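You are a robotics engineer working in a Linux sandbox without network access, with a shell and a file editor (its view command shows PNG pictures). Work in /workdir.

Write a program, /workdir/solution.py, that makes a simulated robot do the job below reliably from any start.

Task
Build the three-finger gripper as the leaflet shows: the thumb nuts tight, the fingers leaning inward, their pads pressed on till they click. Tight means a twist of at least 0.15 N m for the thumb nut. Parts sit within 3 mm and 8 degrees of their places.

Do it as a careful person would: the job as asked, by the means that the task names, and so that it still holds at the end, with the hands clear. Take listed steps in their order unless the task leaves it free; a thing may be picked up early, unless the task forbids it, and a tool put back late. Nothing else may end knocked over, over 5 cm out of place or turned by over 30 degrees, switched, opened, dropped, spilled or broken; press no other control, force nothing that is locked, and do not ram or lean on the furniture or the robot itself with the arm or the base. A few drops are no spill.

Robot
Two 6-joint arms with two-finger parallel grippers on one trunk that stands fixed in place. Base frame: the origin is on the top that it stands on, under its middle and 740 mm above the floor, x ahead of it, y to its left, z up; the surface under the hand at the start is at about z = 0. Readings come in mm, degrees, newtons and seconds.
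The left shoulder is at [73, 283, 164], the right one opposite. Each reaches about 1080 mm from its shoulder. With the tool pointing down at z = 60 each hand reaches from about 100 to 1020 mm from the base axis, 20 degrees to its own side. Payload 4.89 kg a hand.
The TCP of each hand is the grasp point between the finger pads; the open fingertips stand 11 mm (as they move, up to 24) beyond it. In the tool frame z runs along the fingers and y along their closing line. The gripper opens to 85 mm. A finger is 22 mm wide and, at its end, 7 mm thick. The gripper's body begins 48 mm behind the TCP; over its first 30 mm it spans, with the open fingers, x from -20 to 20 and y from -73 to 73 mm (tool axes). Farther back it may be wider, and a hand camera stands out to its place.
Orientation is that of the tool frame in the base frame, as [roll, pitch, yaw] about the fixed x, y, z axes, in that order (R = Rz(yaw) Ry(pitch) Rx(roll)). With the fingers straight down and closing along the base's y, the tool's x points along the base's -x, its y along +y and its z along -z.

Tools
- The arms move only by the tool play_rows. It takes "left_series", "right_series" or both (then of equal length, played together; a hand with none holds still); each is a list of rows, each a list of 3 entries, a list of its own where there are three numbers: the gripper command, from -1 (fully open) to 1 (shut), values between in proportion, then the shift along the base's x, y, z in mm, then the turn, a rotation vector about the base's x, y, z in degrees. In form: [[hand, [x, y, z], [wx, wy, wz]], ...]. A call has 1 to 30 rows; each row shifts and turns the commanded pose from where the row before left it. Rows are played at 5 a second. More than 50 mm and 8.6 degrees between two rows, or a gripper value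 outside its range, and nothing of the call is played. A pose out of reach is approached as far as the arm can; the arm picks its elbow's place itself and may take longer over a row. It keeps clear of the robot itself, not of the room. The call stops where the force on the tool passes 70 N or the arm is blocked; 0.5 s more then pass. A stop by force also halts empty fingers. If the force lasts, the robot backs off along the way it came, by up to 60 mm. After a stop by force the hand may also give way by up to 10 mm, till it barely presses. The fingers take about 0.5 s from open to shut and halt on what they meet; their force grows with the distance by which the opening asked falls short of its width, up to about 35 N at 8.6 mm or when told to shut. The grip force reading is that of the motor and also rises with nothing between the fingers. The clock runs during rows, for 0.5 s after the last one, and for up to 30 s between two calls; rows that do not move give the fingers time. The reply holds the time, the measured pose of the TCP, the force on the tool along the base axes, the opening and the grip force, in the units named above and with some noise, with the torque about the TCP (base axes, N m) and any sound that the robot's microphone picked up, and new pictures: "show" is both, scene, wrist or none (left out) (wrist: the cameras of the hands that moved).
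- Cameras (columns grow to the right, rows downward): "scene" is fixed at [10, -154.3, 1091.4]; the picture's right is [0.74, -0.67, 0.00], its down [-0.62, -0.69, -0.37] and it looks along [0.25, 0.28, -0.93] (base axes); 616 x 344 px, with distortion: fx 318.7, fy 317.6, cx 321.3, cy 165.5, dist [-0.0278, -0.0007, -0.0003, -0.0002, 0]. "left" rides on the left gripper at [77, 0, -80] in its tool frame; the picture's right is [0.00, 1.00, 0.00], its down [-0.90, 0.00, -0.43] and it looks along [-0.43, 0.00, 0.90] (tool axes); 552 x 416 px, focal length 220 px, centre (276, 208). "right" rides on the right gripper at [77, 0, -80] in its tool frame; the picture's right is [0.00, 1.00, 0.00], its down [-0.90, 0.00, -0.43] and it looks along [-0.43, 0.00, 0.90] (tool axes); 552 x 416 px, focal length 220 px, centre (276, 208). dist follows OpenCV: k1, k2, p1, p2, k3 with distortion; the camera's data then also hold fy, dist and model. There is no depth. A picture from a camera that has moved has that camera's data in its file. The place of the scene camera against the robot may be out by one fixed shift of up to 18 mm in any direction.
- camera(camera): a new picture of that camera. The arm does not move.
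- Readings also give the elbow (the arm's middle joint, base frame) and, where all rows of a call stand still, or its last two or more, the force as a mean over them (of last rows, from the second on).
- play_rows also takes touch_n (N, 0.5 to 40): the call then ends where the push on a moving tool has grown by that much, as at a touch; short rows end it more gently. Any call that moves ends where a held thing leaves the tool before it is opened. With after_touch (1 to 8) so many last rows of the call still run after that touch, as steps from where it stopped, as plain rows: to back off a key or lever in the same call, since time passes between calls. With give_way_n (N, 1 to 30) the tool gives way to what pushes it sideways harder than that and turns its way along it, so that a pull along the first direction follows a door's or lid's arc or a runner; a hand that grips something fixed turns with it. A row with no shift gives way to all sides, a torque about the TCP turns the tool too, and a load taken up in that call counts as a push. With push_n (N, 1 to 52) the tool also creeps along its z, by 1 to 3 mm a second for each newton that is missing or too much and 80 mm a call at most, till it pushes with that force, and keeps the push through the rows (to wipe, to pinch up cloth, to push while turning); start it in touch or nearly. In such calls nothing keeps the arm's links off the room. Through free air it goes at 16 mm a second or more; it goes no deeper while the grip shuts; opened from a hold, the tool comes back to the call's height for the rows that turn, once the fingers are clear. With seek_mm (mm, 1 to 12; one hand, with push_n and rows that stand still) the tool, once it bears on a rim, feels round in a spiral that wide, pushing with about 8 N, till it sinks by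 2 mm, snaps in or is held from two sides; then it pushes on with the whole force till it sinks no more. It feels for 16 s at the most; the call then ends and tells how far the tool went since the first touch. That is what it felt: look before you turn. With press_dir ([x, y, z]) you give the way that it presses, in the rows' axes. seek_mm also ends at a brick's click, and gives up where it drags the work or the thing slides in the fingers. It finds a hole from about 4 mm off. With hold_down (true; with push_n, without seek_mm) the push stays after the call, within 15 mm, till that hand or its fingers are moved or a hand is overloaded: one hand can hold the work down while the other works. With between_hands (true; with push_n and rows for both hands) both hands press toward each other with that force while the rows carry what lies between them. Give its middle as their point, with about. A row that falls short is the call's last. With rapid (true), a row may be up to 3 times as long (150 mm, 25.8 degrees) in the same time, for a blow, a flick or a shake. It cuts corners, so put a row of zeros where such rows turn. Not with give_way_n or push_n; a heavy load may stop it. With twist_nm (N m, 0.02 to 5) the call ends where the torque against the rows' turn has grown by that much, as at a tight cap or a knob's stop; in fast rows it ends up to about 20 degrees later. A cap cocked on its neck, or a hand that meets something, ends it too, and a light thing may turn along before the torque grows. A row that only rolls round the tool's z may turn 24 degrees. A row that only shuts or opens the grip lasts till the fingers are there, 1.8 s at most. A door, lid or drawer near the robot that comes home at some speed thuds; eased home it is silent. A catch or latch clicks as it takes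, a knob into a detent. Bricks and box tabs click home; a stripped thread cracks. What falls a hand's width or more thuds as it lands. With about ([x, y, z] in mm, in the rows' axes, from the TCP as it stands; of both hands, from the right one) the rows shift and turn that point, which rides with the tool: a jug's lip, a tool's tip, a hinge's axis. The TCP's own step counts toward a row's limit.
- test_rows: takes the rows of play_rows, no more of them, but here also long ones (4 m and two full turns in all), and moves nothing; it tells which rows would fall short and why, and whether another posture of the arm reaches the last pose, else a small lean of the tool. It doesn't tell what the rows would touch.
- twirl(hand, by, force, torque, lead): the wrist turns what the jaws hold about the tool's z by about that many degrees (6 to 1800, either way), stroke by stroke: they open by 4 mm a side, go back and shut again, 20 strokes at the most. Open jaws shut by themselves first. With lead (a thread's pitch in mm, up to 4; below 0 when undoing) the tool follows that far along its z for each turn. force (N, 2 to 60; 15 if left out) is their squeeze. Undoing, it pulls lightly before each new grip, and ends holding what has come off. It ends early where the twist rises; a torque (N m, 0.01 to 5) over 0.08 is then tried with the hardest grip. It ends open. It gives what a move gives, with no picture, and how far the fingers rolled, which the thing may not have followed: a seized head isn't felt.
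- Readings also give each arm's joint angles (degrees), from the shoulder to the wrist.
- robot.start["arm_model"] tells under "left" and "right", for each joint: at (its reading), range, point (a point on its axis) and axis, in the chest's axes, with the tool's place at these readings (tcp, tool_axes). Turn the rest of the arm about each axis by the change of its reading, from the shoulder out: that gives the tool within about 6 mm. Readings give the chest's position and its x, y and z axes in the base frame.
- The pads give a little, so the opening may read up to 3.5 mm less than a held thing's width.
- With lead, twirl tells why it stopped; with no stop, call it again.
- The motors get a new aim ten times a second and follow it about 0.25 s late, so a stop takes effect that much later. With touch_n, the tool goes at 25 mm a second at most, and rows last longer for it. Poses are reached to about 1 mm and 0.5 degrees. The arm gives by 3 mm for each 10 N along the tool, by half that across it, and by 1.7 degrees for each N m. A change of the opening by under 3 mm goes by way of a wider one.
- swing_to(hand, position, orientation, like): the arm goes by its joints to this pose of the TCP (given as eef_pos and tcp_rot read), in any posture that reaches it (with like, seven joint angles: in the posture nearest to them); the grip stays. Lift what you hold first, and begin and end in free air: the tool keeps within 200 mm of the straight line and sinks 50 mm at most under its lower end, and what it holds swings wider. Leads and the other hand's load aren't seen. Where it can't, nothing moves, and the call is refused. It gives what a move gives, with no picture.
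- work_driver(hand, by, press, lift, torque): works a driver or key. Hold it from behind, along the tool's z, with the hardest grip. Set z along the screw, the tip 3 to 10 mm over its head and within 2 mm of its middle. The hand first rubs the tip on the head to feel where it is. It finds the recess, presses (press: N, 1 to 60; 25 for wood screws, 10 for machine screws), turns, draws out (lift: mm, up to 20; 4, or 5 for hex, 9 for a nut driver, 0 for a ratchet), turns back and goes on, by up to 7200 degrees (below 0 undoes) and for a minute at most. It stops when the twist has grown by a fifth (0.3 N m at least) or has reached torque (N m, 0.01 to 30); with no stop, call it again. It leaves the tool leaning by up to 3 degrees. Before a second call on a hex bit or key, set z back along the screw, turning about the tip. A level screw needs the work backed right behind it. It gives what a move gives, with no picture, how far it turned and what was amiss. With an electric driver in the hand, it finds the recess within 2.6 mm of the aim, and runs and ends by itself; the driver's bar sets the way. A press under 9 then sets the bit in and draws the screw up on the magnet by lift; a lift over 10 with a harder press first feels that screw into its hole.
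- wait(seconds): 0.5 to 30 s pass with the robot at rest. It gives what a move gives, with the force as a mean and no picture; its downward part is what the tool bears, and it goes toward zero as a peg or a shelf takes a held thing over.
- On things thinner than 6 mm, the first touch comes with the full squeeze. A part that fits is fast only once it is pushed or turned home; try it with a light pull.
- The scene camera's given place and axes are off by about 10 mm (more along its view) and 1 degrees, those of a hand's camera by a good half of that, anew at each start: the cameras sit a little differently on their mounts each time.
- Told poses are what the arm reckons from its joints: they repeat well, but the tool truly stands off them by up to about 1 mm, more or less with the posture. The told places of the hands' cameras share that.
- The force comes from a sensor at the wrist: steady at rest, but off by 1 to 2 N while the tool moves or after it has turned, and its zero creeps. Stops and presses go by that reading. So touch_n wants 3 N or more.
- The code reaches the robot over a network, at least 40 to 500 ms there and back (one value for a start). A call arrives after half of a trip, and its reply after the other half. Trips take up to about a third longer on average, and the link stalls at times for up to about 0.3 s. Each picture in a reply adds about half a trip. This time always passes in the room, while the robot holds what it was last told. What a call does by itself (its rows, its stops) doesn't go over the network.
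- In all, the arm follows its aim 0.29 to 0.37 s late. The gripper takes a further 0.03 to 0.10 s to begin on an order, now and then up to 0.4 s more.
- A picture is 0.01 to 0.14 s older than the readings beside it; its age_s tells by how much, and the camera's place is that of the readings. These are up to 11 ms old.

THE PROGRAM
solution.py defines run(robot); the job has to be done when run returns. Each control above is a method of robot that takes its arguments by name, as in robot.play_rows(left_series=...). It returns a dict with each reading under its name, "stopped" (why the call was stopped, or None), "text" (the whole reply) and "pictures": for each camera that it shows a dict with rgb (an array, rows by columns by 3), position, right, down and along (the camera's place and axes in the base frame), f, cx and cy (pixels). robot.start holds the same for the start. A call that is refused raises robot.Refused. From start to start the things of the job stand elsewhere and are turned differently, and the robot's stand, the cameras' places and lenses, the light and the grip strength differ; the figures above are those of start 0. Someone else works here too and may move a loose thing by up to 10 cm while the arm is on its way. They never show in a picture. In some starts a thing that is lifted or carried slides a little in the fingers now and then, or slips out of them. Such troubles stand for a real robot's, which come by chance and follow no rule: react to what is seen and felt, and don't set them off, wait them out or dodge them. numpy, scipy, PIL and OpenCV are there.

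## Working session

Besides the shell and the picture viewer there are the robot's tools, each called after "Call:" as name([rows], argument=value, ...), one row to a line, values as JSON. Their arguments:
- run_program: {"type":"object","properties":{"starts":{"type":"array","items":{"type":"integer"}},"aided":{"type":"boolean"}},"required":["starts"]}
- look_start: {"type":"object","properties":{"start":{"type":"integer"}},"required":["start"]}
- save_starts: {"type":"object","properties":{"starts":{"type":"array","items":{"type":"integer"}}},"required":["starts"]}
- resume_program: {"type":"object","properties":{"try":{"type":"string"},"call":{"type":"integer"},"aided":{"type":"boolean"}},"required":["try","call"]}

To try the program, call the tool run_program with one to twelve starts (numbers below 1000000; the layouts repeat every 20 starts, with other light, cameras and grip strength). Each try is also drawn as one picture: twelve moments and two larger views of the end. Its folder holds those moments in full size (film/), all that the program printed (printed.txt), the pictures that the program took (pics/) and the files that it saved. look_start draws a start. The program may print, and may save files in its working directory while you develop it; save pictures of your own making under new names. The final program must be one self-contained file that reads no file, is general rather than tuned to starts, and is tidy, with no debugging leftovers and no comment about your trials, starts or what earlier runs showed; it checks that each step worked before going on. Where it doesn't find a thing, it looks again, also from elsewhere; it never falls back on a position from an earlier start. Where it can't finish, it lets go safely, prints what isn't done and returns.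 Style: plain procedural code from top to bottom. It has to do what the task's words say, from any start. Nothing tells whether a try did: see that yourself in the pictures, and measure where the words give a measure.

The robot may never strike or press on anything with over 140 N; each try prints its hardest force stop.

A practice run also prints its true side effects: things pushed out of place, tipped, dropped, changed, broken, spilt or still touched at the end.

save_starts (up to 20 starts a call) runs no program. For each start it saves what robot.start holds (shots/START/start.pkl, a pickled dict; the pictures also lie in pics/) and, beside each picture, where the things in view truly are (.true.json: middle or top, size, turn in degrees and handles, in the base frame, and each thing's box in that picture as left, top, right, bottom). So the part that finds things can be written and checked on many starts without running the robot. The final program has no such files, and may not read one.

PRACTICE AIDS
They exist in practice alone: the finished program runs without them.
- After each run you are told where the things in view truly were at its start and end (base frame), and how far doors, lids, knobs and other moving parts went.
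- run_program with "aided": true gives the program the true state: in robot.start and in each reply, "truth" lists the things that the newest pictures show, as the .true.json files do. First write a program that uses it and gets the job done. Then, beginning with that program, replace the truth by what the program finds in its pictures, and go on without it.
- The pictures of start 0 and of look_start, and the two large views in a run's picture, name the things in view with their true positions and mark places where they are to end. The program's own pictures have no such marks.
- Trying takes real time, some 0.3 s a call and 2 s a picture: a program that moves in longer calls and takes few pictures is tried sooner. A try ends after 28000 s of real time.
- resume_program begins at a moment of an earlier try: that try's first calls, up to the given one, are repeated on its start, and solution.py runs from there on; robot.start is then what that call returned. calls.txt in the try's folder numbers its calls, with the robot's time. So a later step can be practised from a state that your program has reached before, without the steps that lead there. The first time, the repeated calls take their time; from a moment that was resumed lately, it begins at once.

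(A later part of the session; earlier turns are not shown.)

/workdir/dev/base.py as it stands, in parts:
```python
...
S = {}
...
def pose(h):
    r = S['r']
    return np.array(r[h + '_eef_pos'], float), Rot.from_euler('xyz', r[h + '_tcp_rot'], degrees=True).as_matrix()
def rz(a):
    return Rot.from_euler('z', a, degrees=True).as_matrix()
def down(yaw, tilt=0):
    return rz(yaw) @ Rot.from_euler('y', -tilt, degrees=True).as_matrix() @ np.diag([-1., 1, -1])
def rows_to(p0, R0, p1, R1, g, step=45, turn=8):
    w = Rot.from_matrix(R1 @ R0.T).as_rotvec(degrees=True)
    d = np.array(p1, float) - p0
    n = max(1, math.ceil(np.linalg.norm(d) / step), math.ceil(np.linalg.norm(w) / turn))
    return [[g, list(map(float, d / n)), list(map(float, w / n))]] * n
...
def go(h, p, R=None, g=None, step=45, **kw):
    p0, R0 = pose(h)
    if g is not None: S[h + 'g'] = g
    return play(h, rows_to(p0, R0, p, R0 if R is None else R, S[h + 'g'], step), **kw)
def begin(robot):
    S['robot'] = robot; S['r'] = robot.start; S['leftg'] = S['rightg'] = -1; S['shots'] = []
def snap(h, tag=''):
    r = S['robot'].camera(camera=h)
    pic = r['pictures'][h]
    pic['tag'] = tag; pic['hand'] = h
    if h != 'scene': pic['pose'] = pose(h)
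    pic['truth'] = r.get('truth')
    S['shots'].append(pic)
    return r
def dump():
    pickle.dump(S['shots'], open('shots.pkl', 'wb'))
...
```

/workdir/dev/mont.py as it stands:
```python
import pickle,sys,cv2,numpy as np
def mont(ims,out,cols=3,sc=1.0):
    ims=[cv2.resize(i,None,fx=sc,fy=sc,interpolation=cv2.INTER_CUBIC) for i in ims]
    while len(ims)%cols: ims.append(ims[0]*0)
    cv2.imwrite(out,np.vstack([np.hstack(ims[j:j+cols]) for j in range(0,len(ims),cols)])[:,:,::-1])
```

Call:
run_program(starts=[1], aided=true)

```text
start 1: the program ran to its end; ended at 321 s after 214 calls; force stops 0; side effects: none; picture: runs/008_start1/film.png
truly, at the start (base frame, mm): gripper housing middle [327.0, 25.0, 35.0], turned -158.0 degrees; cylinder liner middle [387.0, 290.0, 14.0], turned -129.0 degrees; piston middle [454.0, 83.0, 26.0], turned 89.0 degrees; wedge cone middle [462.0, -44.0, 12.0], turned 51.0 degrees; cover plate middle [474.0, -171.0, 10.0], turned -62.0 degrees; sliding jaw middle [204.0, 119.0, 16.0], turned 116.0 degrees; gripper finger middle [460.0, 417.0, 26.0], turned -164.0 degrees; sliding jaw middle [219.0, 348.0, 16.0], turned -77.0 degrees; gripper finger middle [264.0, 375.0, 26.0], turned 173.0 degrees; sliding jaw middle [482.0, 16.0, 16.0], turned 43.0 degrees; gripper finger middle [476.0, 352.0, 26.0], turned 166.0 degrees; thumb nut middle [368.0, -355.0, 9.0], turned -179.0 degrees; finger pad middle [228.0, -294.0, 10.0], turned 97.0 degrees; thumb nut middle [251.0, -393.0, 9.0], turned -41.0 degrees; finger pad middle [473.0, -347.0, 10.0], turned -42.0 degrees; thumb nut middle [432.0, -269.0, 9.0], turned -141.0 degrees
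truly, at the end (base frame, mm): gripper housing middle [327.0, 25.0, 35.0], turned -158.0 degrees; cylinder liner middle [387.0, 290.0, 14.0], turned -129.0 degrees; piston middle [454.0, 83.0, 26.0], turned 89.0 degrees; wedge cone middle [462.0, -44.0, 12.0], turned 51.0 degrees; cover plate middle [474.0, -171.0, 10.0], turned -62.0 degrees; sliding jaw middle [204.0, 119.0, 16.0], turned 116.0 degrees; gripper finger middle [460.0, 417.0, 26.0], turned -164.0 degrees; sliding jaw middle [219.0, 348.0, 16.0], turned -77.0 degrees; gripper finger middle [264.0, 375.0, 26.0], turned 173.0 degrees; sliding jaw middle [482.0, 16.0, 16.0], turned 43.0 degrees; gripper finger middle [476.0, 352.0, 26.0], turned 166.0 degrees; thumb nut middle [368.0, -355.0, 9.0], turned -179.0 degrees; finger pad middle [228.0, -294.0, 10.0], turned 97.0 degrees; thumb nut middle [251.0, -393.0, 9.0], turned -41.0 degrees; finger pad middle [473.0, -347.0, 10.0], turned -42.0 degrees; thumb nut middle [432.0, -269.0, 9.0], turned -141.0 degrees
```

```bash
cd /workdir; python3 -c "
import numpy as np
np.set_printoptions(linewidth=200,suppress=True,precision=1)
L=np.load('runs/008_start1/L.npy')
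def cyl(p): return np.c_[np.hypot(p[:,0],p[:,1])-420,(np.arctan2(p[:,1],p[:,0])-.4424)*420,p[:,2]-150]
C=cyl(L[:,1:4]);M=cyl(L[:,4:7])
for t in range(3): print(M[L[:,0]==t,t])
for t in range(3): print(np.sort(M[L[:,0]==3,t]))
print((M-C)[L[:,0]==3].std(0)*10)
print(L[L[:,0]==4,10:].T);print(L[L[:,0]==5,10:].T); print(M[L[:,0]>3].T)
"
```

```text
[-0.2  0.8  0.7  0.8  0.8  1.8  1.7  1.7  1.7  1.7  2.7  2.7  2.7  3.5  3.5  3.5  3.5  4.6  4.6  4.6  4.6  4.6  5.3  5.3  5.3  6.3  6.3  6.3  6.3  7.4]
[0.4 0.4 1.8 1.8 1.8 1.7 1.7 2.4 2.4 2.4 2.4 3.2 3.2 3.2 3.2 3.2 4.1 4.1 4.1 5.1 5.1 5.1 5.1 6.1 6.1 6.1 6.1 6.1 7.1 7.1]
[0.4 0.9 0.8 0.8 0.8 1.9 1.8 1.8 1.8 1.8 3.  3.  3.  3.  3.5 3.4 3.4 3.4 4.4 4.4 4.4 4.4 4.4 5.6 5.6 5.6 5.6 5.6 6.6 6.5]
[-2.5 -2.3 -2.2 -2.  -1.7 -1.6 -1.6 -1.3 -1.3 -1.2 -1.1 -1.  -0.6 -0.6 -0.6 -0.6 -0.4 -0.4 -0.3 -0.3 -0.3 -0.3 -0.2 -0.1 -0.  -0.   0.   0.   0.2  0.3  0.4  0.4  0.6  0.6  0.8  0.8  0.8  1.   1.1
  1.1  1.1  1.1  1.1  1.2  1.2  1.3  1.4  1.4  1.5  1.8  1.8  1.8  1.9  1.9  1.9  2.   2.   2.   2.   2.   2.   2.1  2.2  2.2  2.2  2.4  2.4  2.5  2.5  2.6  3.   3.2  3.3  3.4  3.4  3.6  3.7  4.
  4.1  4.3]
[-2.2 -1.9 -1.4 -1.3 -1.3 -1.2 -1.1 -1.1 -1.1 -1.  -0.8 -0.5 -0.5 -0.4 -0.4 -0.4 -0.3 -0.2 -0.2 -0.1 -0.1 -0.   0.   0.   0.1  0.1  0.2  0.2  0.5  0.5  0.5  0.7  0.7  0.7  0.7  0.8  0.8  1.   1.1
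  1.5  1.5  1.6  1.7  1.7  1.8  1.9  2.   2.   2.   2.1  2.1  2.2  2.3  2.3  2.3  2.4  2.5  2.6  2.7  2.7  2.8  2.9  3.1  3.1  3.1  3.3  3.3  3.6  3.6  3.8  3.8  3.9  4.   4.1  4.1  4.1  4.2  4.2
  4.2  4.3]
[-2.7 -2.6 -2.4 -2.4 -2.4 -2.2 -2.2 -2.  -2.  -2.  -1.8 -1.7 -1.7 -1.6 -1.5 -1.5 -1.4 -1.3 -1.  -1.  -1.  -0.9 -0.9 -0.8 -0.8 -0.6 -0.6 -0.5 -0.3 -0.2 -0.2 -0.1  0.   0.   0.2  0.5  0.7  0.9  1.
  1.   1.   1.1  1.3  1.3  1.4  1.4  1.4  1.5  1.6  1.7  1.8  1.8  1.9  1.9  2.2  2.2  2.2  2.3  2.4  2.4  2.4  2.7  2.8  2.8  2.8  2.9  2.9  3.   3.2  3.3  3.3  3.3  3.5  3.5  3.6  3.8  3.8  3.8
  3.9  3.9]
[3.  2.4 3.3]
[[ 0.   0.   0.5  0.4  0.4  0.9  0.9  0.9  1.4  1.4  1.4  1.8  1.8  1.8  2.3  2.3  2.3  2.8  2.8  2.8]
 [ 0.   0.   0.2  0.2  0.2 -0.  -0.  -0.   0.2  0.2  0.2 -0.  -0.  -0.   0.2  0.2  0.2 -0.  -0.  -0. ]
 [ 0.   0.  -0.  -0.  -0.   0.   0.   0.  -0.  -0.  -0.  -0.  -0.  -0.  -0.  -0.  -0.  -0.  -0.  -0. ]]
[[ 2.8  2.8  2.8  2.8  2.8  2.8  2.8  2.8  2.8  2.8  2.8  2.8  2.8  2.8  2.8  2.8  2.8  2.8  2.8  2.8]
 [-0.  -0.   0.   0.   0.   0.   0.   0.   0.   0.   0.   0.   0.   0.   0.   0.1  0.1  0.1  0.1  0.1]
 [-0.  -0.   0.5  0.5  0.5  1.   1.   1.   1.5  1.5  1.5  1.5  2.   2.   2.   2.5  2.5  2.5  3.   3. ]]
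[[ 2.   2.   2.1  2.1  2.1  2.   2.   2.   2.   2.1  2.1  1.7  1.8  1.8  1.8  1.8  1.8  1.9  1.9  1.9  1.9  1.9  1.9  1.9  1.9  1.9  1.9  1.9  1.9  1.9  1.9  1.9  1.9  1.9  1.9  1.9  1.9  1.9  1.9
   1.9]
 [ 0.2  0.2  0.2  0.1  0.1  0.2  0.2  0.2  0.   0.1  0.1 -0.2 -0.1 -0.1 -0.2 -0.2 -0.2  0.6  0.6  0.6  0.6  0.6  0.5  0.5  0.5  0.5  0.5  0.5  0.5  0.5  0.5  0.5  0.5  0.5  0.5  0.5  0.5  0.5  0.5
   0.5]
 [ 3.8  3.8  3.8  3.8  3.8  3.7  3.7  3.7  3.8  3.7  3.7  3.7  3.7  3.7  3.7  3.7  3.7  3.7  3.7  3.7  3.7  3.7  3.7  3.7  3.7  3.6  3.7  3.7  3.6  3.6  3.6  3.6  3.6  3.6  3.6  3.6  3.6  3.6  3.6
   3.6]]
```

```bash
cd /workdir; cat > dev/e6.py <<'EOF'
def test(h, *wps, g=-0.0):
    p0, R0 = pose(h); rows = []
    for p, R in wps:
        rows += rows_to(p0, R0, p, R, g, 2000, 170); p0, R0 = np.array(p, float), R
    return 'every row' in S['robot'].test_rows(**{h + '_series': rows})['text']
def run(robot):
    begin(robot); rng = np.random.default_rng(int(robot.start['left_eef_pos'][0]*10))
    SG = {'left': 1, 'right': -1}
    T = []
    def merge(r):
        for t in r['truth']:
            if not any(u['name'] == t['name'] and u['yaw'] == t['yaw'] for u in T): T.append(t)
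    merge(robot.start)
    for h, s in SG.items():
        p = pose(h)[0]
        go(h, [p[0] - 30, p[1], 350]); go(h, [400, s*560, 330], down(0))
    for h, s in SG.items():
        for x, y, yaw in [(450, 470, 0), (450, 130, 0), (300, 280, -30), (220, 130, 60)]:
            go(h, [x, s*y, 250], down(s*yaw)); merge(snap(h, 'survey'))
        go(h, [400, s*250, 330], down(0)); go(h, [400, s*560, 330], down(0))
    t = [t for t in T if t['name'].endswith('housing')][0]
    H = np.array(t['centre']) - rz(t['yaw']) @ [16.3, -1.8, 0]
    done = set()
    for h, s in SG.items():
        go(h, [400, s*250, 200], down(0))
        for yaw in (-130, -40, 50):
            R = down(s*yaw)
            go(h, np.array([H[0], H[1], 110]) + R @ [-30, 0, 0], R); snap(h, 'housing')
        go(h, [380, s*150, 130], down(0))
        for i, t in enumerate(T):
            n = t['name'].split()[-1]; c = np.array(t['centre']); c[2] = 0
            if n in ('housing', 'leaflet', 'bin', 'glass') or i in done or (s == 1 and c[1] < 0): continue
            R = down(rng.uniform(-60, 30)*s)
            a = c + [0, 0, 95] + R @ [-45, 0, 0]; b = c + [0, 0, 95]
            if c[0] > 470: a = c + [0, 0, 120] + R @ [-25, 0, 0]
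            if not test(h, (a, R), (b, R)): print('no', h, n, c[:2]); continue
            done.add(i)
            for p in (a, b):
                go(h, p, R); snap(h, n); S['shots'][-1]['thing'] = t
        go(h, [400, s*250, 200], down(0)); go(h, [400, s*560, 330], down(0))
    dump(); json.dump(T, open('T.json', 'w'))
EOF
cat dev/base.py dev/e6.py > solution.py
```

```text
(no output)
```

Call:
run_program(starts=[0,3,5,7,9,11,12,18], aided=true)

```text
start 0: the program ran to its end; ended at 137 s after 110 calls; force stops 0; side effects: none; picture: runs/009_start0/film.png
truly, at the start (base frame, mm): gripper housing middle [265.0, -2.0, 35.0], turned 138.0 degrees; cylinder liner middle [303.0, 157.0, 14.0], turned -131.0 degrees; piston middle [282.0, 289.0, 26.0], turned -153.0 degrees; wedge cone middle [200.0, 358.0, 12.0], turned 100.0 degrees; cover plate middle [301.0, -177.0, 10.0], turned 80.0 degrees; sliding jaw middle [133.0, 138.0, 16.0], turned 176.0 degrees; gripper finger middle [344.0, 255.0, 26.0], turned -86.0 degrees; sliding jaw middle [152.0, 286.0, 16.0], turned 62.0 degrees; gripper finger middle [101.0, 0.0, 26.0], turned 41.0 degrees; sliding jaw middle [374.0, 150.0, 16.0], turned 98.0 degrees; gripper finger middle [78.0, 256.0, 26.0], turned -122.0 degrees; thumb nut middle [418.0, -86.0, 9.0], turned 128.0 degrees; finger pad middle [167.0, -139.0, 10.0], turned -147.0 degrees; thumb nut middle [338.0, -370.0, 9.0], turned -53.0 degrees; finger pad middle [388.0, -278.0, 10.0], turned 141.0 degrees; thumb nut middle [392.0, -219.0, 9.0], turned -122.0 degrees
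truly, at the end (base frame, mm): gripper housing middle [265.0, -2.0, 35.0], turned 138.0 degrees; cylinder liner middle [303.0, 157.0, 14.0], turned -131.0 degrees; piston middle [282.0, 289.0, 26.0], turned -153.0 degrees; cover plate middle [301.0, -177.0, 10.0], turned 80.0 degrees; sliding jaw middle [133.0, 138.0, 16.0], turned 176.0 degrees; gripper finger middle [344.0, 255.0, 26.0], turned -86.0 degrees; sliding jaw middle [152.0, 286.0, 16.0], turned 62.0 degrees; gripper finger middle [101.0, 0.0, 26.0], turned 41.0 degrees; sliding jaw middle [374.0, 150.0, 16.0], turned 98.0 degrees; gripper finger middle [78.0, 256.0, 26.0], turned -122.0 degrees; thumb nut middle [418.0, -86.0, 9.0], turned 128.0 degrees; finger pad middle [167.0, -139.0, 10.0], turned -147.0 degrees; thumb nut middle [338.0, -370.0, 9.0], turned -53.0 degrees; finger pad middle [388.0, -278.0, 10.0], turned 141.0 degrees; thumb nut middle [392.0, -219.0, 9.0], turned -122.0 degrees; finger pad middle [271.0, -409.0, 10.0], turned -166.0 degrees
no left cone [200. 358.]
no left jaw [152. 286.]
no left finger [ 78. 256.]
no right cone [200. 358.]
no right jaw [152. 286.]
no right finger [ 78. 256.]

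start 3: the program ran to its end; ended at 130 s after 115 calls; force stops 0; side effects: none; picture: runs/009_start3/film.png
truly, at the start (base frame, mm): gripper housing middle [376.0, -71.0, 35.0], turned 87.0 degrees; cylinder liner middle [254.0, 37.0, 14.0], turned -135.0 degrees; piston middle [175.0, -89.0, 26.0], turned -80.0 degrees; wedge cone middle [301.0, 339.0, 12.0], turned 21.0 degrees; cover plate middle [493.0, -267.0, 10.0], turned -156.0 degrees; sliding jaw middle [511.0, -75.0, 16.0], turned -133.0 degrees; gripper finger middle [425.0, 67.0, 26.0], turned 89.0 degrees; sliding jaw middle [466.0, 190.0, 16.0], turned 2.0 degrees; gripper finger middle [362.0, 39.0, 26.0], turned -103.0 degrees; sliding jaw middle [332.0, 287.0, 16.0], turned 72.0 degrees; gripper finger middle [458.0, 112.0, 26.0], turned 175.0 degrees; thumb nut middle [440.0, -435.0, 9.0], turned 3.0 degrees; finger pad middle [371.0, -376.0, 10.0], turned -46.0 degrees; thumb nut middle [213.0, -312.0, 9.0], turned 98.0 degrees; finger pad middle [99.0, -172.0, 10.0], turned 178.0 degrees; thumb nut middle [376.0, -279.0, 9.0], turned 30.0 degrees
truly, at the end (base frame, mm): gripper housing middle [376.0, -71.0, 35.0], turned 87.0 degrees; cylinder liner middle [254.0, 37.0, 14.0], turned -135.0 degrees; piston middle [175.0, -89.0, 26.0], turned -80.0 degrees; wedge cone middle [301.0, 339.0, 12.0], turned 21.0 degrees; cover plate middle [493.0, -267.0, 10.0], turned -156.0 degrees; sliding jaw middle [511.0, -75.0, 16.0], turned -133.0 degrees; gripper finger middle [425.0, 67.0, 26.0], turned 89.0 degrees; sliding jaw middle [466.0, 190.0, 16.0], turned 2.0 degrees; gripper finger middle [362.0, 39.0, 26.0], turned -103.0 degrees; sliding jaw middle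 [332.0, 287.0, 16.0], turned 72.0 degrees; gripper finger middle [458.0, 112.0, 26.0], turned 175.0 degrees; thumb nut middle [440.0, -435.0, 9.0], turned 3.0 degrees; finger pad middle [371.0, -376.0, 10.0], turned -46.0 degrees; thumb nut middle [213.0, -312.0, 9.0], turned 98.0 degrees; finger pad middle [99.0, -172.0, 10.0], turned 178.0 degrees; thumb nut middle [376.0, -279.0, 9.0], turned 30.0 degrees
no right nut [ 213. -312.]

start 5: the program ran to its end; ended at 125 s after 107 calls; force stops 0; side effects: none; picture: runs/009_start5/film.png
truly, at the start (base frame, mm): gripper housing middle [286.0, 44.0, 35.0], turned -91.0 degrees; cylinder liner middle [367.0, -92.0, 14.0], turned 151.0 degrees; piston middle [386.0, -1.0, 26.0], turned 136.0 degrees; wedge cone middle [362.0, 365.0, 12.0], turned 60.0 degrees; cover plate middle [398.0, -340.0, 10.0], turned 133.0 degrees; sliding jaw middle [136.0, 14.0, 16.0], turned 46.0 degrees; gripper finger middle [189.0, 231.0, 26.0], turned -126.0 degrees; sliding jaw middle [203.0, 155.0, 16.0], turned -8.0 degrees; gripper finger middle [265.0, 459.0, 26.0], turned -7.0 degrees; sliding jaw middle [208.0, 354.0, 16.0], turned 46.0 degrees; gripper finger middle [279.0, 166.0, 26.0], turned 147.0 degrees; thumb nut middle [169.0, -135.0, 9.0], turned -42.0 degrees; thumb nut middle [232.0, -77.0, 9.0], turned -154.0 degrees; finger pad middle [455.0, -111.0, 10.0], turned 120.0 degrees; thumb nut middle [300.0, -146.0, 9.0], turned 138.0 degrees; finger pad middle [445.0, -4.0, 10.0], turned 120.0 degrees
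truly, at the end (base frame, mm): gripper housing middle [286.0, 44.0, 35.0], turned -91.0 degrees; cylinder liner middle [367.0, -92.0, 14.0], turned 151.0 degrees; piston middle [386.0, -1.0, 26.0], turned 136.0 degrees; wedge cone middle [362.0, 365.0, 12.0], turned 60.0 degrees; cover plate middle [398.0, -340.0, 10.0], turned 133.0 degrees; sliding jaw middle [136.0, 14.0, 16.0], turned 46.0 degrees; gripper finger middle [189.0, 231.0, 26.0], turned -126.0 degrees; sliding jaw middle [203.0, 155.0, 16.0], turned -8.0 degrees; sliding jaw middle [208.0, 354.0, 16.0], turned 46.0 degrees; gripper finger middle [279.0, 166.0, 26.0], turned 147.0 degrees; thumb nut middle [169.0, -135.0, 9.0], turned -42.0 degrees; thumb nut middle [232.0, -77.0, 9.0], turned -154.0 degrees; finger pad middle [455.0, -111.0, 10.0], turned 120.0 degrees; thumb nut middle [300.0, -146.0, 9.0], turned 138.0 degrees; finger pad middle [445.0, -4.0, 10.0], turned 120.0 degrees; parts bin middle [618.0, 570.0, 63.0], turned -90.0 degrees
no left finger [265. 459.]
no right finger [265. 459.]
no right pad [ 184. -381.]

start 7: the program ran to its end; ended at 124 s after 119 calls; force stops 0; side effects: none; picture: runs/009_start7/film.png
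truly, at the start (base frame, mm): gripper housing middle [327.0, -39.0, 35.0], turned -175.0 degrees; cylinder liner middle [304.0, 72.0, 14.0], turned 54.0 degrees; piston middle [211.0, -195.0, 26.0], turned -73.0 degrees; wedge cone middle [467.0, -85.0, 12.0], turned -89.0 degrees; cover plate middle [390.0, -207.0, 10.0], turned -98.0 degrees; sliding jaw middle [275.0, 361.0, 16.0], turned 47.0 degrees; gripper finger middle [75.0, 161.0, 26.0], turned -13.0 degrees; sliding jaw middle [382.0, 110.0, 16.0], turned 55.0 degrees; gripper finger middle [166.0, -117.0, 26.0], turned 139.0 degrees; sliding jaw middle [426.0, 224.0, 16.0], turned -51.0 degrees; gripper finger middle [358.0, 182.0, 26.0], turned -30.0 degrees; thumb nut middle [118.0, -160.0, 9.0], turned 124.0 degrees; finger pad middle [307.0, -172.0, 10.0], turned 170.0 degrees; thumb nut middle [386.0, -377.0, 9.0], turned 121.0 degrees; finger pad middle [314.0, -131.0, 10.0], turned -157.0 degrees; thumb nut middle [422.0, -459.0, 9.0], turned 168.0 degrees
truly, at the end (base frame, mm): gripper housing middle [327.0, -39.0, 35.0], turned -175.0 degrees; cylinder liner middle [304.0, 72.0, 14.0], turned 54.0 degrees; piston middle [211.0, -195.0, 26.0], turned -73.0 degrees; wedge cone middle [467.0, -85.0, 12.0], turned -89.0 degrees; cover plate middle [390.0, -207.0, 10.0], turned -98.0 degrees; sliding jaw middle [275.0, 361.0, 16.0], turned 47.0 degrees; gripper finger middle [75.0, 161.0, 26.0], turned -13.0 degrees; sliding jaw middle [382.0, 110.0, 16.0], turned 55.0 degrees; gripper finger middle [166.0, -117.0, 26.0], turned 139.0 degrees; sliding jaw middle [426.0, 224.0, 16.0], turned -51.0 degrees; gripper finger middle [358.0, 182.0, 26.0], turned -30.0 degrees; thumb nut middle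 [118.0, -160.0, 9.0], turned 124.0 degrees; finger pad middle [307.0, -172.0, 10.0], turned 170.0 degrees; thumb nut middle [386.0, -377.0, 9.0], turned 121.0 degrees; finger pad middle [314.0, -131.0, 10.0], turned -157.0 degrees; thumb nut middle [422.0, -459.0, 9.0], turned 168.0 degrees

start 9: the program ran to its end; ended at 160 s after 116 calls; force stops 0; side effects: none; picture: runs/009_start9/film.png
truly, at the start (base frame, mm): gripper housing middle [357.0, -27.0, 35.0], turned -118.0 degrees; cylinder liner middle [31.0, 254.0, 14.0], turned 54.0 degrees; piston middle [254.0, 328.0, 26.0], turned -76.0 degrees; wedge cone middle [185.0, 105.0, 12.0], turned -48.0 degrees; cover plate middle [146.0, -15.0, 10.0], turned 3.0 degrees; sliding jaw middle [402.0, 142.0, 16.0], turned -121.0 degrees; gripper finger middle [372.0, 371.0, 26.0], turned 113.0 degrees; sliding jaw middle [90.0, 106.0, 16.0], turned 120.0 degrees; gripper finger middle [333.0, 132.0, 26.0], turned 11.0 degrees; sliding jaw middle [230.0, 157.0, 16.0], turned -91.0 degrees; gripper finger middle [520.0, 120.0, 26.0], turned 100.0 degrees; thumb nut middle [245.0, -35.0, 9.0], turned -79.0 degrees; finger pad middle [227.0, -222.0, 10.0], turned -117.0 degrees; thumb nut middle [403.0, -149.0, 9.0], turned 161.0 degrees; finger pad middle [431.0, -218.0, 10.0], turned -162.0 degrees; thumb nut middle [568.0, -261.0, 9.0], turned 175.0 degrees
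truly, at the end (base frame, mm): gripper housing middle [357.0, -27.0, 35.0], turned -118.0 degrees; cylinder liner middle [31.0, 254.0, 14.0], turned 54.0 degrees; piston middle [254.0, 328.0, 26.0], turned -76.0 degrees; wedge cone middle [185.0, 105.0, 12.0], turned -48.0 degrees; cover plate middle [146.0, -15.0, 10.0], turned 3.0 degrees; sliding jaw middle [402.0, 142.0, 16.0], turned -121.0 degrees; gripper finger middle [372.0, 371.0, 26.0], turned 113.0 degrees; sliding jaw middle [90.0, 106.0, 16.0], turned 120.0 degrees; gripper finger middle [333.0, 132.0, 26.0], turned 11.0 degrees; sliding jaw middle [230.0, 157.0, 16.0], turned -91.0 degrees; gripper finger middle [520.0, 120.0, 26.0], turned 100.0 degrees; thumb nut middle [245.0, -35.0, 9.0], turned -79.0 degrees; finger pad middle [227.0, -222.0, 10.0], turned -117.0 degrees; thumb nut middle [403.0, -149.0, 9.0], turned 161.0 degrees; finger pad middle [431.0, -218.0, 10.0], turned -162.0 degrees; thumb nut middle [568.0, -261.0, 9.0], turned 175.0 degrees
no left liner [ 31. 254.]
no right liner [ 31. 254.]

start 11: the program ran to its end; ended at 143 s after 118 calls; force stops 0; side effects: none; picture: runs/009_start11/film.png
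truly, at the start (base frame, mm): gripper housing middle [257.0, 26.0, 35.0], turned 111.0 degrees; cylinder liner middle [242.0, 367.0, 14.0], turned 131.0 degrees; piston middle [435.0, 195.0, 26.0], turned 49.0 degrees; cover plate middle [473.0, -41.0, 10.0], turned -150.0 degrees; sliding jaw middle [328.0, 209.0, 16.0], turned -157.0 degrees; gripper finger middle [355.0, 269.0, 26.0], turned 16.0 degrees; sliding jaw middle [293.0, 485.0, 16.0], turned -128.0 degrees; gripper finger middle [320.0, 351.0, 26.0], turned 123.0 degrees; sliding jaw middle [512.0, 309.0, 16.0], turned -144.0 degrees; gripper finger middle [177.0, 217.0, 26.0], turned 14.0 degrees; thumb nut middle [514.0, 172.0, 9.0], turned 84.0 degrees; finger pad middle [423.0, -130.0, 10.0], turned 154.0 degrees; thumb nut middle [267.0, -240.0, 9.0], turned -157.0 degrees; finger pad middle [329.0, -221.0, 10.0], turned 88.0 degrees; thumb nut middle [366.0, -56.0, 9.0], turned -91.0 degrees; finger pad middle [370.0, -13.0, 10.0], turned 156.0 degrees
truly, at the end (base frame, mm): gripper housing middle [257.0, 26.0, 35.0], turned 111.0 degrees; piston middle [435.0, 195.0, 26.0], turned 49.0 degrees; cover plate middle [473.0, -41.0, 10.0], turned -150.0 degrees; sliding jaw middle [328.0, 209.0, 16.0], turned -157.0 degrees; sliding jaw middle [512.0, 309.0, 16.0], turned -144.0 degrees; thumb nut middle [514.0, 172.0, 9.0], turned 84.0 degrees; finger pad middle [423.0, -130.0, 10.0], turned 154.0 degrees; thumb nut middle [267.0, -240.0, 9.0], turned -157.0 degrees; finger pad middle [329.0, -221.0, 10.0], turned 88.0 degrees; thumb nut middle [366.0, -56.0, 9.0], turned -91.0 degrees; finger pad middle [370.0, -13.0, 10.0], turned 156.0 degrees; magnifying glass middle [688.0, -470.0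, 9.0], turned -70.0 degrees
no left liner [242. 367.]
no left cone [111. 298.]
no right liner [242. 367.]
no right cone [111. 298.]

start 12: the program ran to its end; ended at 148 s after 115 calls; force stops 0; side effects: none; picture: runs/009_start12/film.png
truly, at the start (base frame, mm): gripper housing middle [232.0, 48.0, 35.0], turned -13.0 degrees; cylinder liner middle [260.0, 273.0, 14.0], turned -64.0 degrees; piston middle [373.0, -241.0, 26.0], turned 37.0 degrees; wedge cone middle [593.0, 317.0, 12.0], turned 88.0 degrees; cover plate middle [137.0, -284.0, 10.0], turned 162.0 degrees; sliding jaw middle [363.0, 58.0, 16.0], turned -112.0 degrees; gripper finger middle [258.0, 185.0, 26.0], turned 23.0 degrees; sliding jaw middle [526.0, 88.0, 16.0], turned 143.0 degrees; gripper finger middle [491.0, 2.0, 26.0], turned -53.0 degrees; sliding jaw middle [397.0, 189.0, 16.0], turned 43.0 degrees; gripper finger middle [377.0, 311.0, 26.0], turned 65.0 degrees; thumb nut middle [414.0, -76.0, 9.0], turned 69.0 degrees; finger pad middle [413.0, -128.0, 10.0], turned -65.0 degrees; thumb nut middle [148.0, -75.0, 9.0], turned -15.0 degrees; finger pad middle [481.0, -142.0, 10.0], turned -69.0 degrees; thumb nut middle [529.0, -319.0, 9.0], turned 120.0 degrees
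truly, at the end (base frame, mm): gripper housing middle [232.0, 48.0, 35.0], turned -13.0 degrees; cylinder liner middle [260.0, 273.0, 14.0], turned -64.0 degrees; piston middle [373.0, -241.0, 26.0], turned 37.0 degrees; wedge cone middle [593.0, 317.0, 12.0], turned 88.0 degrees; cover plate middle [137.0, -284.0, 10.0], turned 162.0 degrees; sliding jaw middle [363.0, 58.0, 16.0], turned -112.0 degrees; gripper finger middle [258.0, 185.0, 26.0], turned 23.0 degrees; sliding jaw middle [526.0, 88.0, 16.0], turned 143.0 degrees; gripper finger middle [491.0, 2.0, 26.0], turned -53.0 degrees; sliding jaw middle [397.0, 189.0, 16.0], turned 43.0 degrees; gripper finger middle [377.0, 311.0, 26.0], turned 65.0 degrees; thumb nut middle [414.0, -76.0, 9.0], turned 69.0 degrees; finger pad middle [413.0, -128.0, 10.0], turned -65.0 degrees; thumb nut middle [148.0, -75.0, 9.0], turned -15.0 degrees; finger pad middle [481.0, -142.0, 10.0], turned -69.0 degrees; thumb nut middle [529.0, -319.0, 9.0], turned 120.0 degrees
no right plate [ 137. -284.]

start 18: the program ran to its end; ended at 175 s after 120 calls; force stops 0; side effects: none; picture: runs/009_start18/film.png
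truly, at the start (base frame, mm): cylinder liner middle [252.0, 1.0, 14.0], turned 171.0 degrees; piston middle [426.0, -14.0, 26.0], turned -27.0 degrees; wedge cone middle [211.0, 150.0, 12.0], turned 87.0 degrees; cover plate middle [439.0, -387.0, 10.0], turned 69.0 degrees; sliding jaw middle [346.0, 82.0, 16.0], turned 135.0 degrees; gripper finger middle [447.0, 146.0, 26.0], turned 26.0 degrees; sliding jaw middle [362.0, 268.0, 16.0], turned 83.0 degrees; gripper finger middle [423.0, 255.0, 26.0], turned 30.0 degrees; sliding jaw middle [501.0, 124.0, 16.0], turned 109.0 degrees; gripper finger middle [244.0, 203.0, 26.0], turned -58.0 degrees; thumb nut middle [480.0, -272.0, 9.0], turned 17.0 degrees; finger pad middle [337.0, -165.0, 10.0], turned -17.0 degrees; thumb nut middle [288.0, -123.0, 9.0], turned 156.0 degrees; finger pad middle [377.0, -91.0, 10.0], turned -172.0 degrees; magnifying glass middle [638.0, -570.0, 9.0], turned -70.0 degrees; leaflet middle [637.0, -69.0, 133.0], turned -91.0 degrees
truly, at the end (base frame, mm): gripper housing middle [96.0, -149.0, 35.0], turned 3.0 degrees; cylinder liner middle [252.0, 1.0, 14.0], turned 171.0 degrees; piston middle [426.0, -14.0, 26.0], turned -27.0 degrees; wedge cone middle [211.0, 150.0, 12.0], turned 87.0 degrees; cover plate middle [439.0, -387.0, 10.0], turned 69.0 degrees; sliding jaw middle [346.0, 82.0, 16.0], turned 135.0 degrees; gripper finger middle [447.0, 146.0, 26.0], turned 26.0 degrees; sliding jaw middle [362.0, 268.0, 16.0], turned 83.0 degrees; gripper finger middle [423.0, 255.0, 26.0], turned 30.0 degrees; sliding jaw middle [501.0, 124.0, 16.0], turned 109.0 degrees; gripper finger middle [244.0, 203.0, 26.0], turned -58.0 degrees; thumb nut middle [480.0, -272.0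, 9.0], turned 17.0 degrees; finger pad middle [337.0, -165.0, 10.0], turned -17.0 degrees; thumb nut middle [168.0, -274.0, 9.0], turned -76.0 degrees; finger pad middle [212.0, -195.0, 10.0], turned -164.0 degrees; thumb nut middle [288.0, -123.0, 9.0], turned 156.0 degrees
no right nut [ 168. -274.]
```

```bash
cd /workdir; python3 -c "
import sys;sys.path.insert(0,'dev')
from mont import *
s=pickle.load(open('runs/009_start0/shots.pkl','rb'))
t=pickle.load(open('runs/009_start18/shots.pkl','rb'))
mont([p['rgb'] for p in s[:4]+t[4:8]+t[10:14]],'tmp/a.png',4,.85)
for p in s[:8]+t[8:14]: print(p['pose'][0].round(),end=' ')
"
```

```text
[450. 470. 250.] [450. 131. 249.] [301. 279. 250.] [220. 131. 250.] [ 450. -470.  251.] [ 450. -130.  249.] [ 301. -279.  249.] [ 220. -132.  250.] [  61. -170.  108.] [ 104. -168.  110.] [  99. -125.  109.] [294. -13.  94.] [252.   1.  95.] [240. 115.  95.] 
```

View /workdir/tmp/a.png

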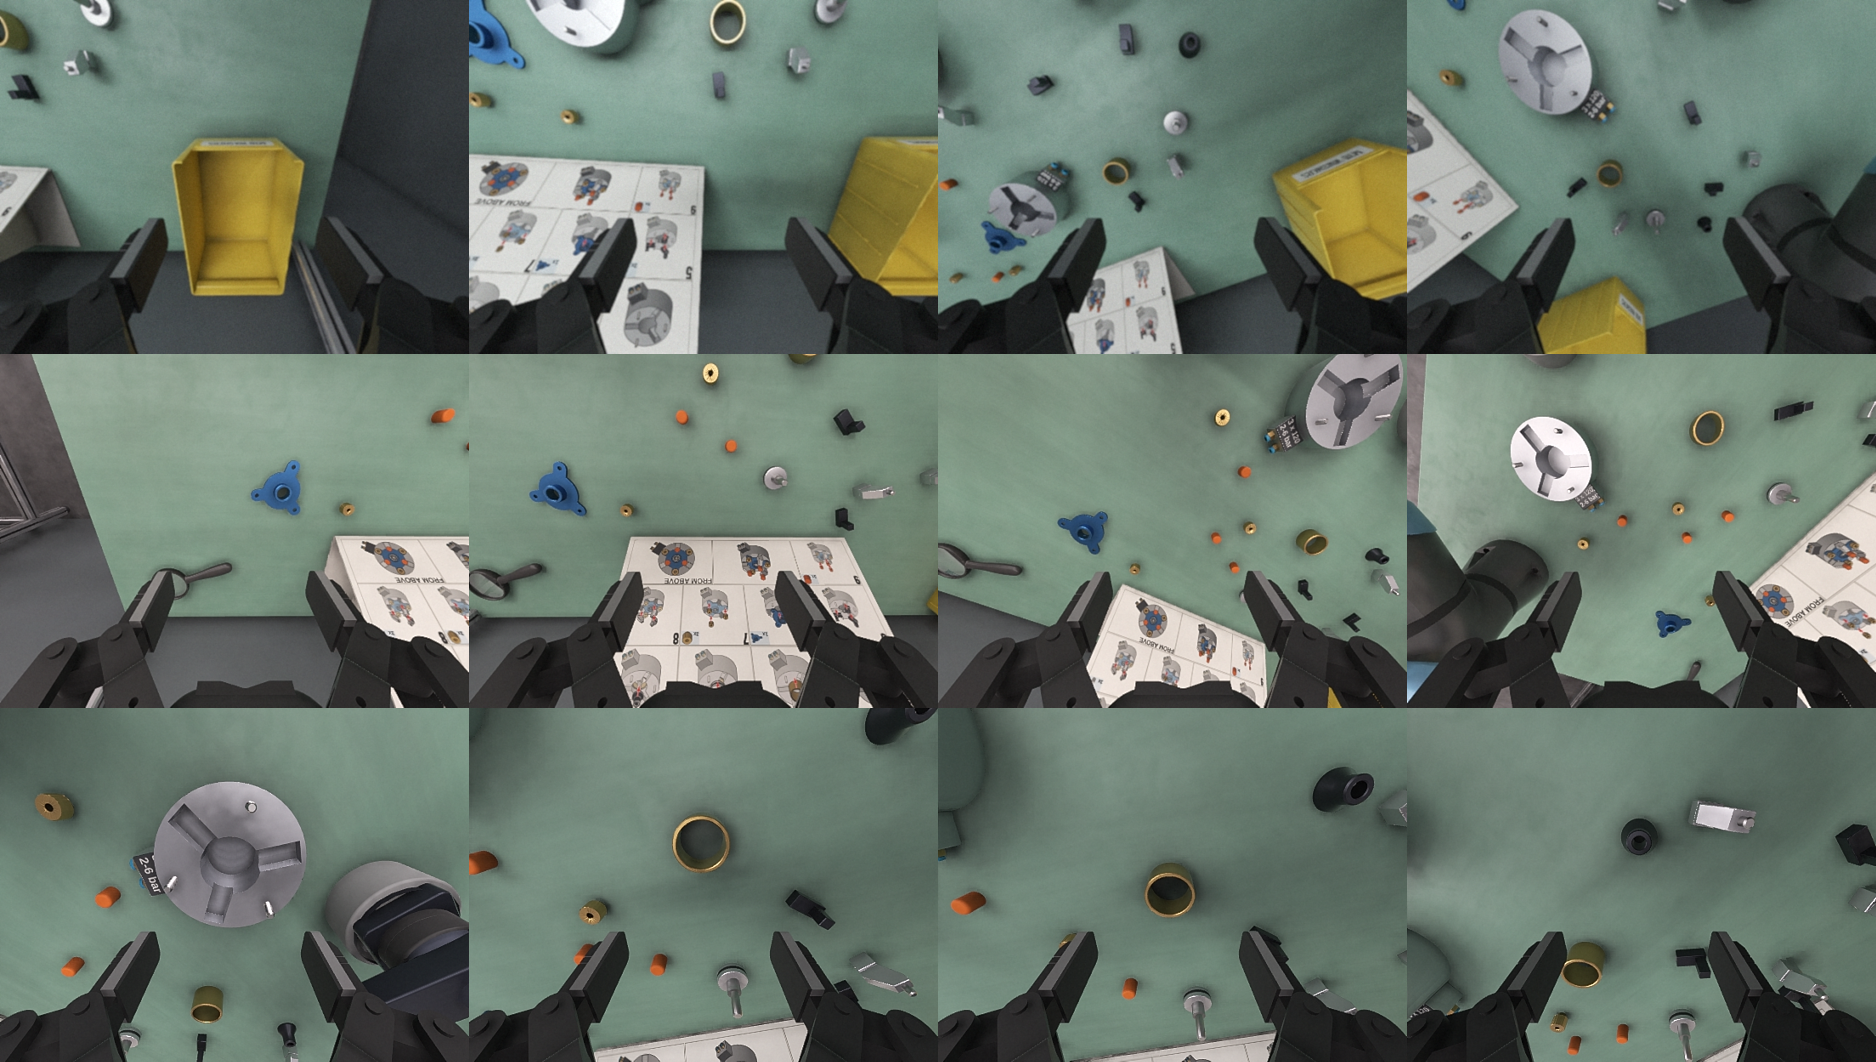

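```bash
cd /workdir; cat > dev/e7.py <<'EOF'
BASE={'left':np.array([60.,420]),'right':np.array([60.,-420])}
SG = {'left': 1, 'right': -1}
def test(h, p, yaw, tilt):
    p0, R0 = pose(h); rows = []
    R=down(yaw,tilt); w=p-R[:,2]*242; d=w[:2]-BASE[h]; r=np.hypot(*d)
    if r<160: return '_'
    az=math.degrees(math.atan2(d[1],d[0])+SG[h]*math.asin(133/r))
    yaw=az+(yaw-az+180)%360-180
    q=np.r_[BASE[h]+d/r*max(r,330),242+130]+R[:,2]*242
    mid=np.array([400,SG[h]*200,250])
    for pp, RR in [(mid,down(yaw/2)),(mid,down(yaw*.8,tilt)),(q,R),(p-R[:,2]*60,R),(p,R)]:
        rows += rows_to(p0, R0, pp, RR, 0.0, 2000, 179); p0, R0 = np.array(pp, float), RR
    t=S['robot'].test_rows(**{h + '_series': rows})['text']
    if 'every row' in t: return '#'
    S.setdefault('msg',set()).add(t.split(': ')[2].split(';')[0])
    return 'o' if 'other arm' in t else 'j' if 'joint' in t else '.' if 'body' in t else '?'
def run(robot):
    begin(robot)
    k=[611.9,609.7,549.3,588.7,677.9,562.8].index(robot.start['left_eef_pos'][0])
    for h, s in SG.items():
        p = pose(h)[0]
        go(h, [p[0] - 30, p[1], 350]); go(h, [400, s*500, 450], down(0))
    for x,y in [(265,459),(111,298),(78,256),(152,286),(200,358),(31,254),(101,0),(242,367),(184,400),(75,161),(40,-140),(170,500)][k::3]:
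        print(x,y)
        for tilt in (0,15,-15,30,-30,45):
            print('%4d'%tilt,*[''.join(test(h,np.array([x,y,32.]),yaw,tilt) for yaw in range(-180,180,20)) for h in SG],file=open('out.txt','a'))
    print(S['msg'])
EOF
cat dev/base.py dev/e7.py > solution.py
```

```text
(no output)
```

Call:
run_program(starts=[0,1,2], aided=true)

```text
start 0: the program ran to its end; ended at 227 s after 802 calls; force stops 0; side effects: none; picture: runs/010_start0/film.png
truly, at the start (base frame, mm): gripper housing middle [265.0, -2.0, 35.0], turned 138.0 degrees; cylinder liner middle [303.0, 157.0, 14.0], turned -131.0 degrees; piston middle [282.0, 289.0, 26.0], turned -153.0 degrees; wedge cone middle [200.0, 358.0, 12.0], turned 100.0 degrees; cover plate middle [301.0, -177.0, 10.0], turned 80.0 degrees; sliding jaw middle [133.0, 138.0, 16.0], turned 176.0 degrees; gripper finger middle [344.0, 255.0, 26.0], turned -86.0 degrees; sliding jaw middle [152.0, 286.0, 16.0], turned 62.0 degrees; gripper finger middle [101.0, 0.0, 26.0], turned 41.0 degrees; sliding jaw middle [374.0, 150.0, 16.0], turned 98.0 degrees; gripper finger middle [78.0, 256.0, 26.0], turned -122.0 degrees; thumb nut middle [418.0, -86.0, 9.0], turned 128.0 degrees; finger pad middle [167.0, -139.0, 10.0], turned -147.0 degrees; thumb nut middle [338.0, -370.0, 9.0], turned -53.0 degrees; finger pad middle [388.0, -278.0, 10.0], turned 141.0 degrees; thumb nut middle [392.0, -219.0, 9.0], turned -122.0 degrees
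truly, at the end (base frame, mm): gripper housing middle [265.0, -2.0, 35.0], turned 138.0 degrees; cylinder liner middle [303.0, 157.0, 14.0], turned -131.0 degrees; piston middle [282.0, 289.0, 26.0], turned -153.0 degrees; cover plate middle [301.0, -177.0, 10.0], turned 80.0 degrees; sliding jaw middle [133.0, 138.0, 16.0], turned 176.0 degrees; gripper finger middle [344.0, 255.0, 26.0], turned -86.0 degrees; sliding jaw middle [152.0, 286.0, 16.0], turned 62.0 degrees; gripper finger middle [101.0, 0.0, 26.0], turned 41.0 degrees; sliding jaw middle [374.0, 150.0, 16.0], turned 98.0 degrees; gripper finger middle [78.0, 256.0, 26.0], turned -122.0 degrees; thumb nut middle [418.0, -86.0, 9.0], turned 128.0 degrees; finger pad middle [167.0, -139.0, 10.0], turned -147.0 degrees; thumb nut middle [338.0, -370.0, 9.0], turned -53.0 degrees; finger pad middle [388.0, -278.0, 10.0], turned 141.0 degrees; thumb nut middle [392.0, -219.0, 9.0], turned -122.0 degrees; finger pad middle [271.0, -409.0, 10.0], turned -166.0 degrees
265 459
152 286
101 0
75 161
{'joint 6 at its end (1 is at the shoulder)', 'joint 3 at its end (1 is at the shoulder)', "the arm would meet the robot's body", 'the arm would meet the other arm'}

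start 1: the program ran to its end; ended at 308 s after 722 calls; force stops 0; side effects: none; picture: runs/010_start1/film.png
truly, at the start (base frame, mm): gripper housing middle [327.0, 25.0, 35.0], turned -158.0 degrees; cylinder liner middle [387.0, 290.0, 14.0], turned -129.0 degrees; piston middle [454.0, 83.0, 26.0], turned 89.0 degrees; wedge cone middle [462.0, -44.0, 12.0], turned 51.0 degrees; cover plate middle [474.0, -171.0, 10.0], turned -62.0 degrees; sliding jaw middle [204.0, 119.0, 16.0], turned 116.0 degrees; gripper finger middle [460.0, 417.0, 26.0], turned -164.0 degrees; sliding jaw middle [219.0, 348.0, 16.0], turned -77.0 degrees; gripper finger middle [264.0, 375.0, 26.0], turned 173.0 degrees; sliding jaw middle [482.0, 16.0, 16.0], turned 43.0 degrees; gripper finger middle [476.0, 352.0, 26.0], turned 166.0 degrees; thumb nut middle [368.0, -355.0, 9.0], turned -179.0 degrees; finger pad middle [228.0, -294.0, 10.0], turned 97.0 degrees; thumb nut middle [251.0, -393.0, 9.0], turned -41.0 degrees; finger pad middle [473.0, -347.0, 10.0], turned -42.0 degrees; thumb nut middle [432.0, -269.0, 9.0], turned -141.0 degrees
truly, at the end (base frame, mm): gripper housing middle [327.0, 25.0, 35.0], turned -158.0 degrees; cylinder liner middle [387.0, 290.0, 14.0], turned -129.0 degrees; piston middle [454.0, 83.0, 26.0], turned 89.0 degrees; wedge cone middle [462.0, -44.0, 12.0], turned 51.0 degrees; cover plate middle [474.0, -171.0, 10.0], turned -62.0 degrees; sliding jaw middle [204.0, 119.0, 16.0], turned 116.0 degrees; gripper finger middle [460.0, 417.0, 26.0], turned -164.0 degrees; sliding jaw middle [219.0, 348.0, 16.0], turned -77.0 degrees; gripper finger middle [264.0, 375.0, 26.0], turned 173.0 degrees; sliding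 jaw middle [482.0, 16.0, 16.0], turned 43.0 degrees; gripper finger middle [476.0, 352.0, 26.0], turned 166.0 degrees; thumb nut middle [368.0, -355.0, 9.0], turned -179.0 degrees; finger pad middle [228.0, -294.0, 10.0], turned 97.0 degrees; thumb nut middle [251.0, -393.0, 9.0], turned -41.0 degrees; finger pad middle [473.0, -347.0, 10.0], turned -42.0 degrees; thumb nut middle [432.0, -269.0, 9.0], turned -141.0 degrees
111 298
200 358
242 367
40 -140
{'the arm would meet the other arm', 'joint 3 at its end (1 is at the shoulder)', 'joint 6 at its end (1 is at the shoulder)', "the arm would meet the robot's body"}

start 2: the program ran to its end; ended at 84 s after 677 calls; force stops 0; side effects: none; picture: runs/010_start2/film.png
truly, at the start (base frame, mm): gripper housing middle [155.0, -193.0, 35.0], turned 39.0 degrees; cylinder liner middle [207.0, 120.0, 14.0], turned 47.0 degrees; piston middle [552.0, 294.0, 26.0], turned -117.0 degrees; wedge cone middle [300.0, 110.0, 12.0], turned -84.0 degrees; cover plate middle [421.0, -219.0, 10.0], turned -89.0 degrees; sliding jaw middle [268.0, -13.0, 16.0], turned -121.0 degrees; gripper finger middle [194.0, 280.0, 26.0], turned 3.0 degrees; sliding jaw middle [437.0, 130.0, 16.0], turned 108.0 degrees; gripper finger middle [441.0, 17.0, 26.0], turned 6.0 degrees; sliding jaw middle [365.0, 141.0, 16.0], turned 60.0 degrees; gripper finger middle [599.0, 118.0, 26.0], turned 161.0 degrees; thumb nut middle [412.0, -335.0, 9.0], turned -135.0 degrees; finger pad middle [339.0, -224.0, 10.0], turned 15.0 degrees; thumb nut middle [232.0, -419.0, 9.0], turned -119.0 degrees; finger pad middle [463.0, -345.0, 10.0], turned 151.0 degrees; thumb nut middle [317.0, -351.0, 9.0], turned 31.0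 degrees
truly, at the end (base frame, mm): gripper housing middle [155.0, -193.0, 35.0], turned 39.0 degrees; cylinder liner middle [207.0, 120.0, 14.0], turned 47.0 degrees; piston middle [552.0, 294.0, 26.0], turned -117.0 degrees; wedge cone middle [300.0, 110.0, 12.0], turned -84.0 degrees; cover plate middle [421.0, -219.0, 10.0], turned -89.0 degrees; sliding jaw middle [268.0, -13.0, 16.0], turned -121.0 degrees; gripper finger middle [194.0, 280.0, 26.0], turned 3.0 degrees; sliding jaw middle [437.0, 130.0, 16.0], turned 108.0 degrees; gripper finger middle [441.0, 17.0, 26.0], turned 6.0 degrees; sliding jaw middle [365.0, 141.0, 16.0], turned 60.0 degrees; gripper finger middle [599.0, 118.0, 26.0], turned 161.0 degrees; thumb nut middle [412.0, -335.0, 9.0], turned -135.0 degrees; finger pad middle [339.0, -224.0, 10.0], turned 15.0 degrees; thumb nut middle [232.0, -419.0, 9.0], turned -119.0 degrees; finger pad middle [463.0, -345.0, 10.0], turned 151.0 degrees; thumb nut middle [317.0, -351.0, 9.0], turned 31.0 degrees
78 256
31 254
184 400
170 500
{"the arm would meet the robot's body", 'joint 6 at its end (1 is at the shoulder)', 'the arm would meet the other arm', 'joint 3 at its end (1 is at the shoulder)', "the arm can't take that pose from this posture"}
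```

```bash
cd /workdir; paste runs/010_start{0,1,2}/out.txt | awk '{print} NR%6==0{print ""}'
```

```text
   0 ..j............... oooj#oo##jjjjjoooo	   0 __________________ oooooooooooooooooo	   0 ...............jj. oooooooooooooooooo
  15 ##j##...____....## jjjjjjojooooooo###	  15 j__________......j ooojoooooooooooooo	  15 .._______.......j. ooojoooooooooooooo
 -15 ___....#####....._ oooooo###jjjjjjooj	 -15 __........________ oooooooooooooooooo	 -15 ..........._______ oooooooooooooooooo
  30 ##j###.._____..### jjjjjjjoooooooo###	  30 jj________...####j ooojoooooooooooooo	  30 .._______..#####jj ooojoooooooooooooo
 -30 ____..########..._ ooooo####jjjjjjjjo	 -30 _...###...._______ oooooooooooooooooo	 -30 ..#####...._______ oooooooooooooooooo
  45 #jjj##..____...### jjjjjjjoooooooo##j	  45 jjj______....####j ooojoooooooooooooo	  45 ..______..##.###jj ooojooooo...oooooo

   0 .................j ooojoooooooooooooo	   0 __________________ oooooooooooooooooo	   0 ...............j.. oooojooooooooooooo
  15 j..________......j ooojoooooooooooooo	  15 .j.._________..... ooojoooooooooooooo	  15 ._______.....##j.. ooojjooooooooooooo
 -15 __..........______ oooooooooooooooooo	 -15 ____........._____ oooooooooooooooooo	 -15 ....#....._______. oooojooooooooooooo
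  30 j.._______...####j ooojoooooooooooooo	  30 #jj.._______...### ooojoooooooooooooo	  30 ._______..#####jj. ooojjoooo....ooooo
 -30 _...####....______ oooooooooooooooooo	 -30 ___...####....____ oooooooooooooooooo	 -30 .#####...._______. o...jooooooooooooo
  45 j...______..###### ooojoooooooooooooo	  45 #jj..______...#### ooojoooooooooooooo	  45 .._____?..###.#jj. ooojjoooo....ooooo

   0 ###....##.##...j## ###j..###.###..###	   0 .j................ oooooooooooooooooo	   0 __________________ oooooooooooooooooo
  15 ####...#...#...j## ###j...#...#...###	  15 #j#..._____.....## ##ojoooooooooooooo	  15 .jj____________... ooojoooooooooooooo
 -15 ###....######..j## ###j..#######...##	 -15 __.....###.....___ oooooooooooooooooo	 -15 ______......______ oooooooooooooooooo
  30 ###............j## ###j............##	  30 #j##..______..#### ##ojoooooooooooooo	  30 #jjjj________...## ooojoooooooooooooo
 -30 .......#####...j.. ...j..#######.....	 -30 ___..#######...___ oooooooooooooooooo	 -30 ____...###....____ oooooooooooooooooo
  45 ###..........ooj## ###joo.........###	  45 #jj#.._____..##### #jjjjooooooooooooo	  45 #jjjjj______....## ooojoooooooooooooo

   0 ###############j## o#ojoo#ooo######oo	   0 ..............jj.. ###j##.###########	   0 __________________ oooooooooooooooooo
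  15 ##.......######j## ooojoooooo...###oo	  15 #####......#ooojo# ###j##.###.......#	  15 ..jjjj__________.. ooojoooooooooooooo
 -15 ###########....j.. o...###ooooooooooo	 -15 ..#ooooo######j... ##.j....##########	 -15 _______........___ oooooooooooooooooo
  30 ##..__...##..##j## ooojooooo....###oo	  30 #####......#ooojoo ###j#...###......#	  30 ##jjjj.________... ooojoooooooooooooo
 -30 ##..#######..__j.. ....###ooooooooooo	 -30 ..#oooooo#####j... ##.j....######...#	 -30 ______...###....__ oooooooooooooooooo
  45 ##.____..##...#j## ooojoooo......###o	  45 ####.......oooojoo ###j....###..___.#	  45 .jjjjj.j______.... ojojoooooooooooooo
```

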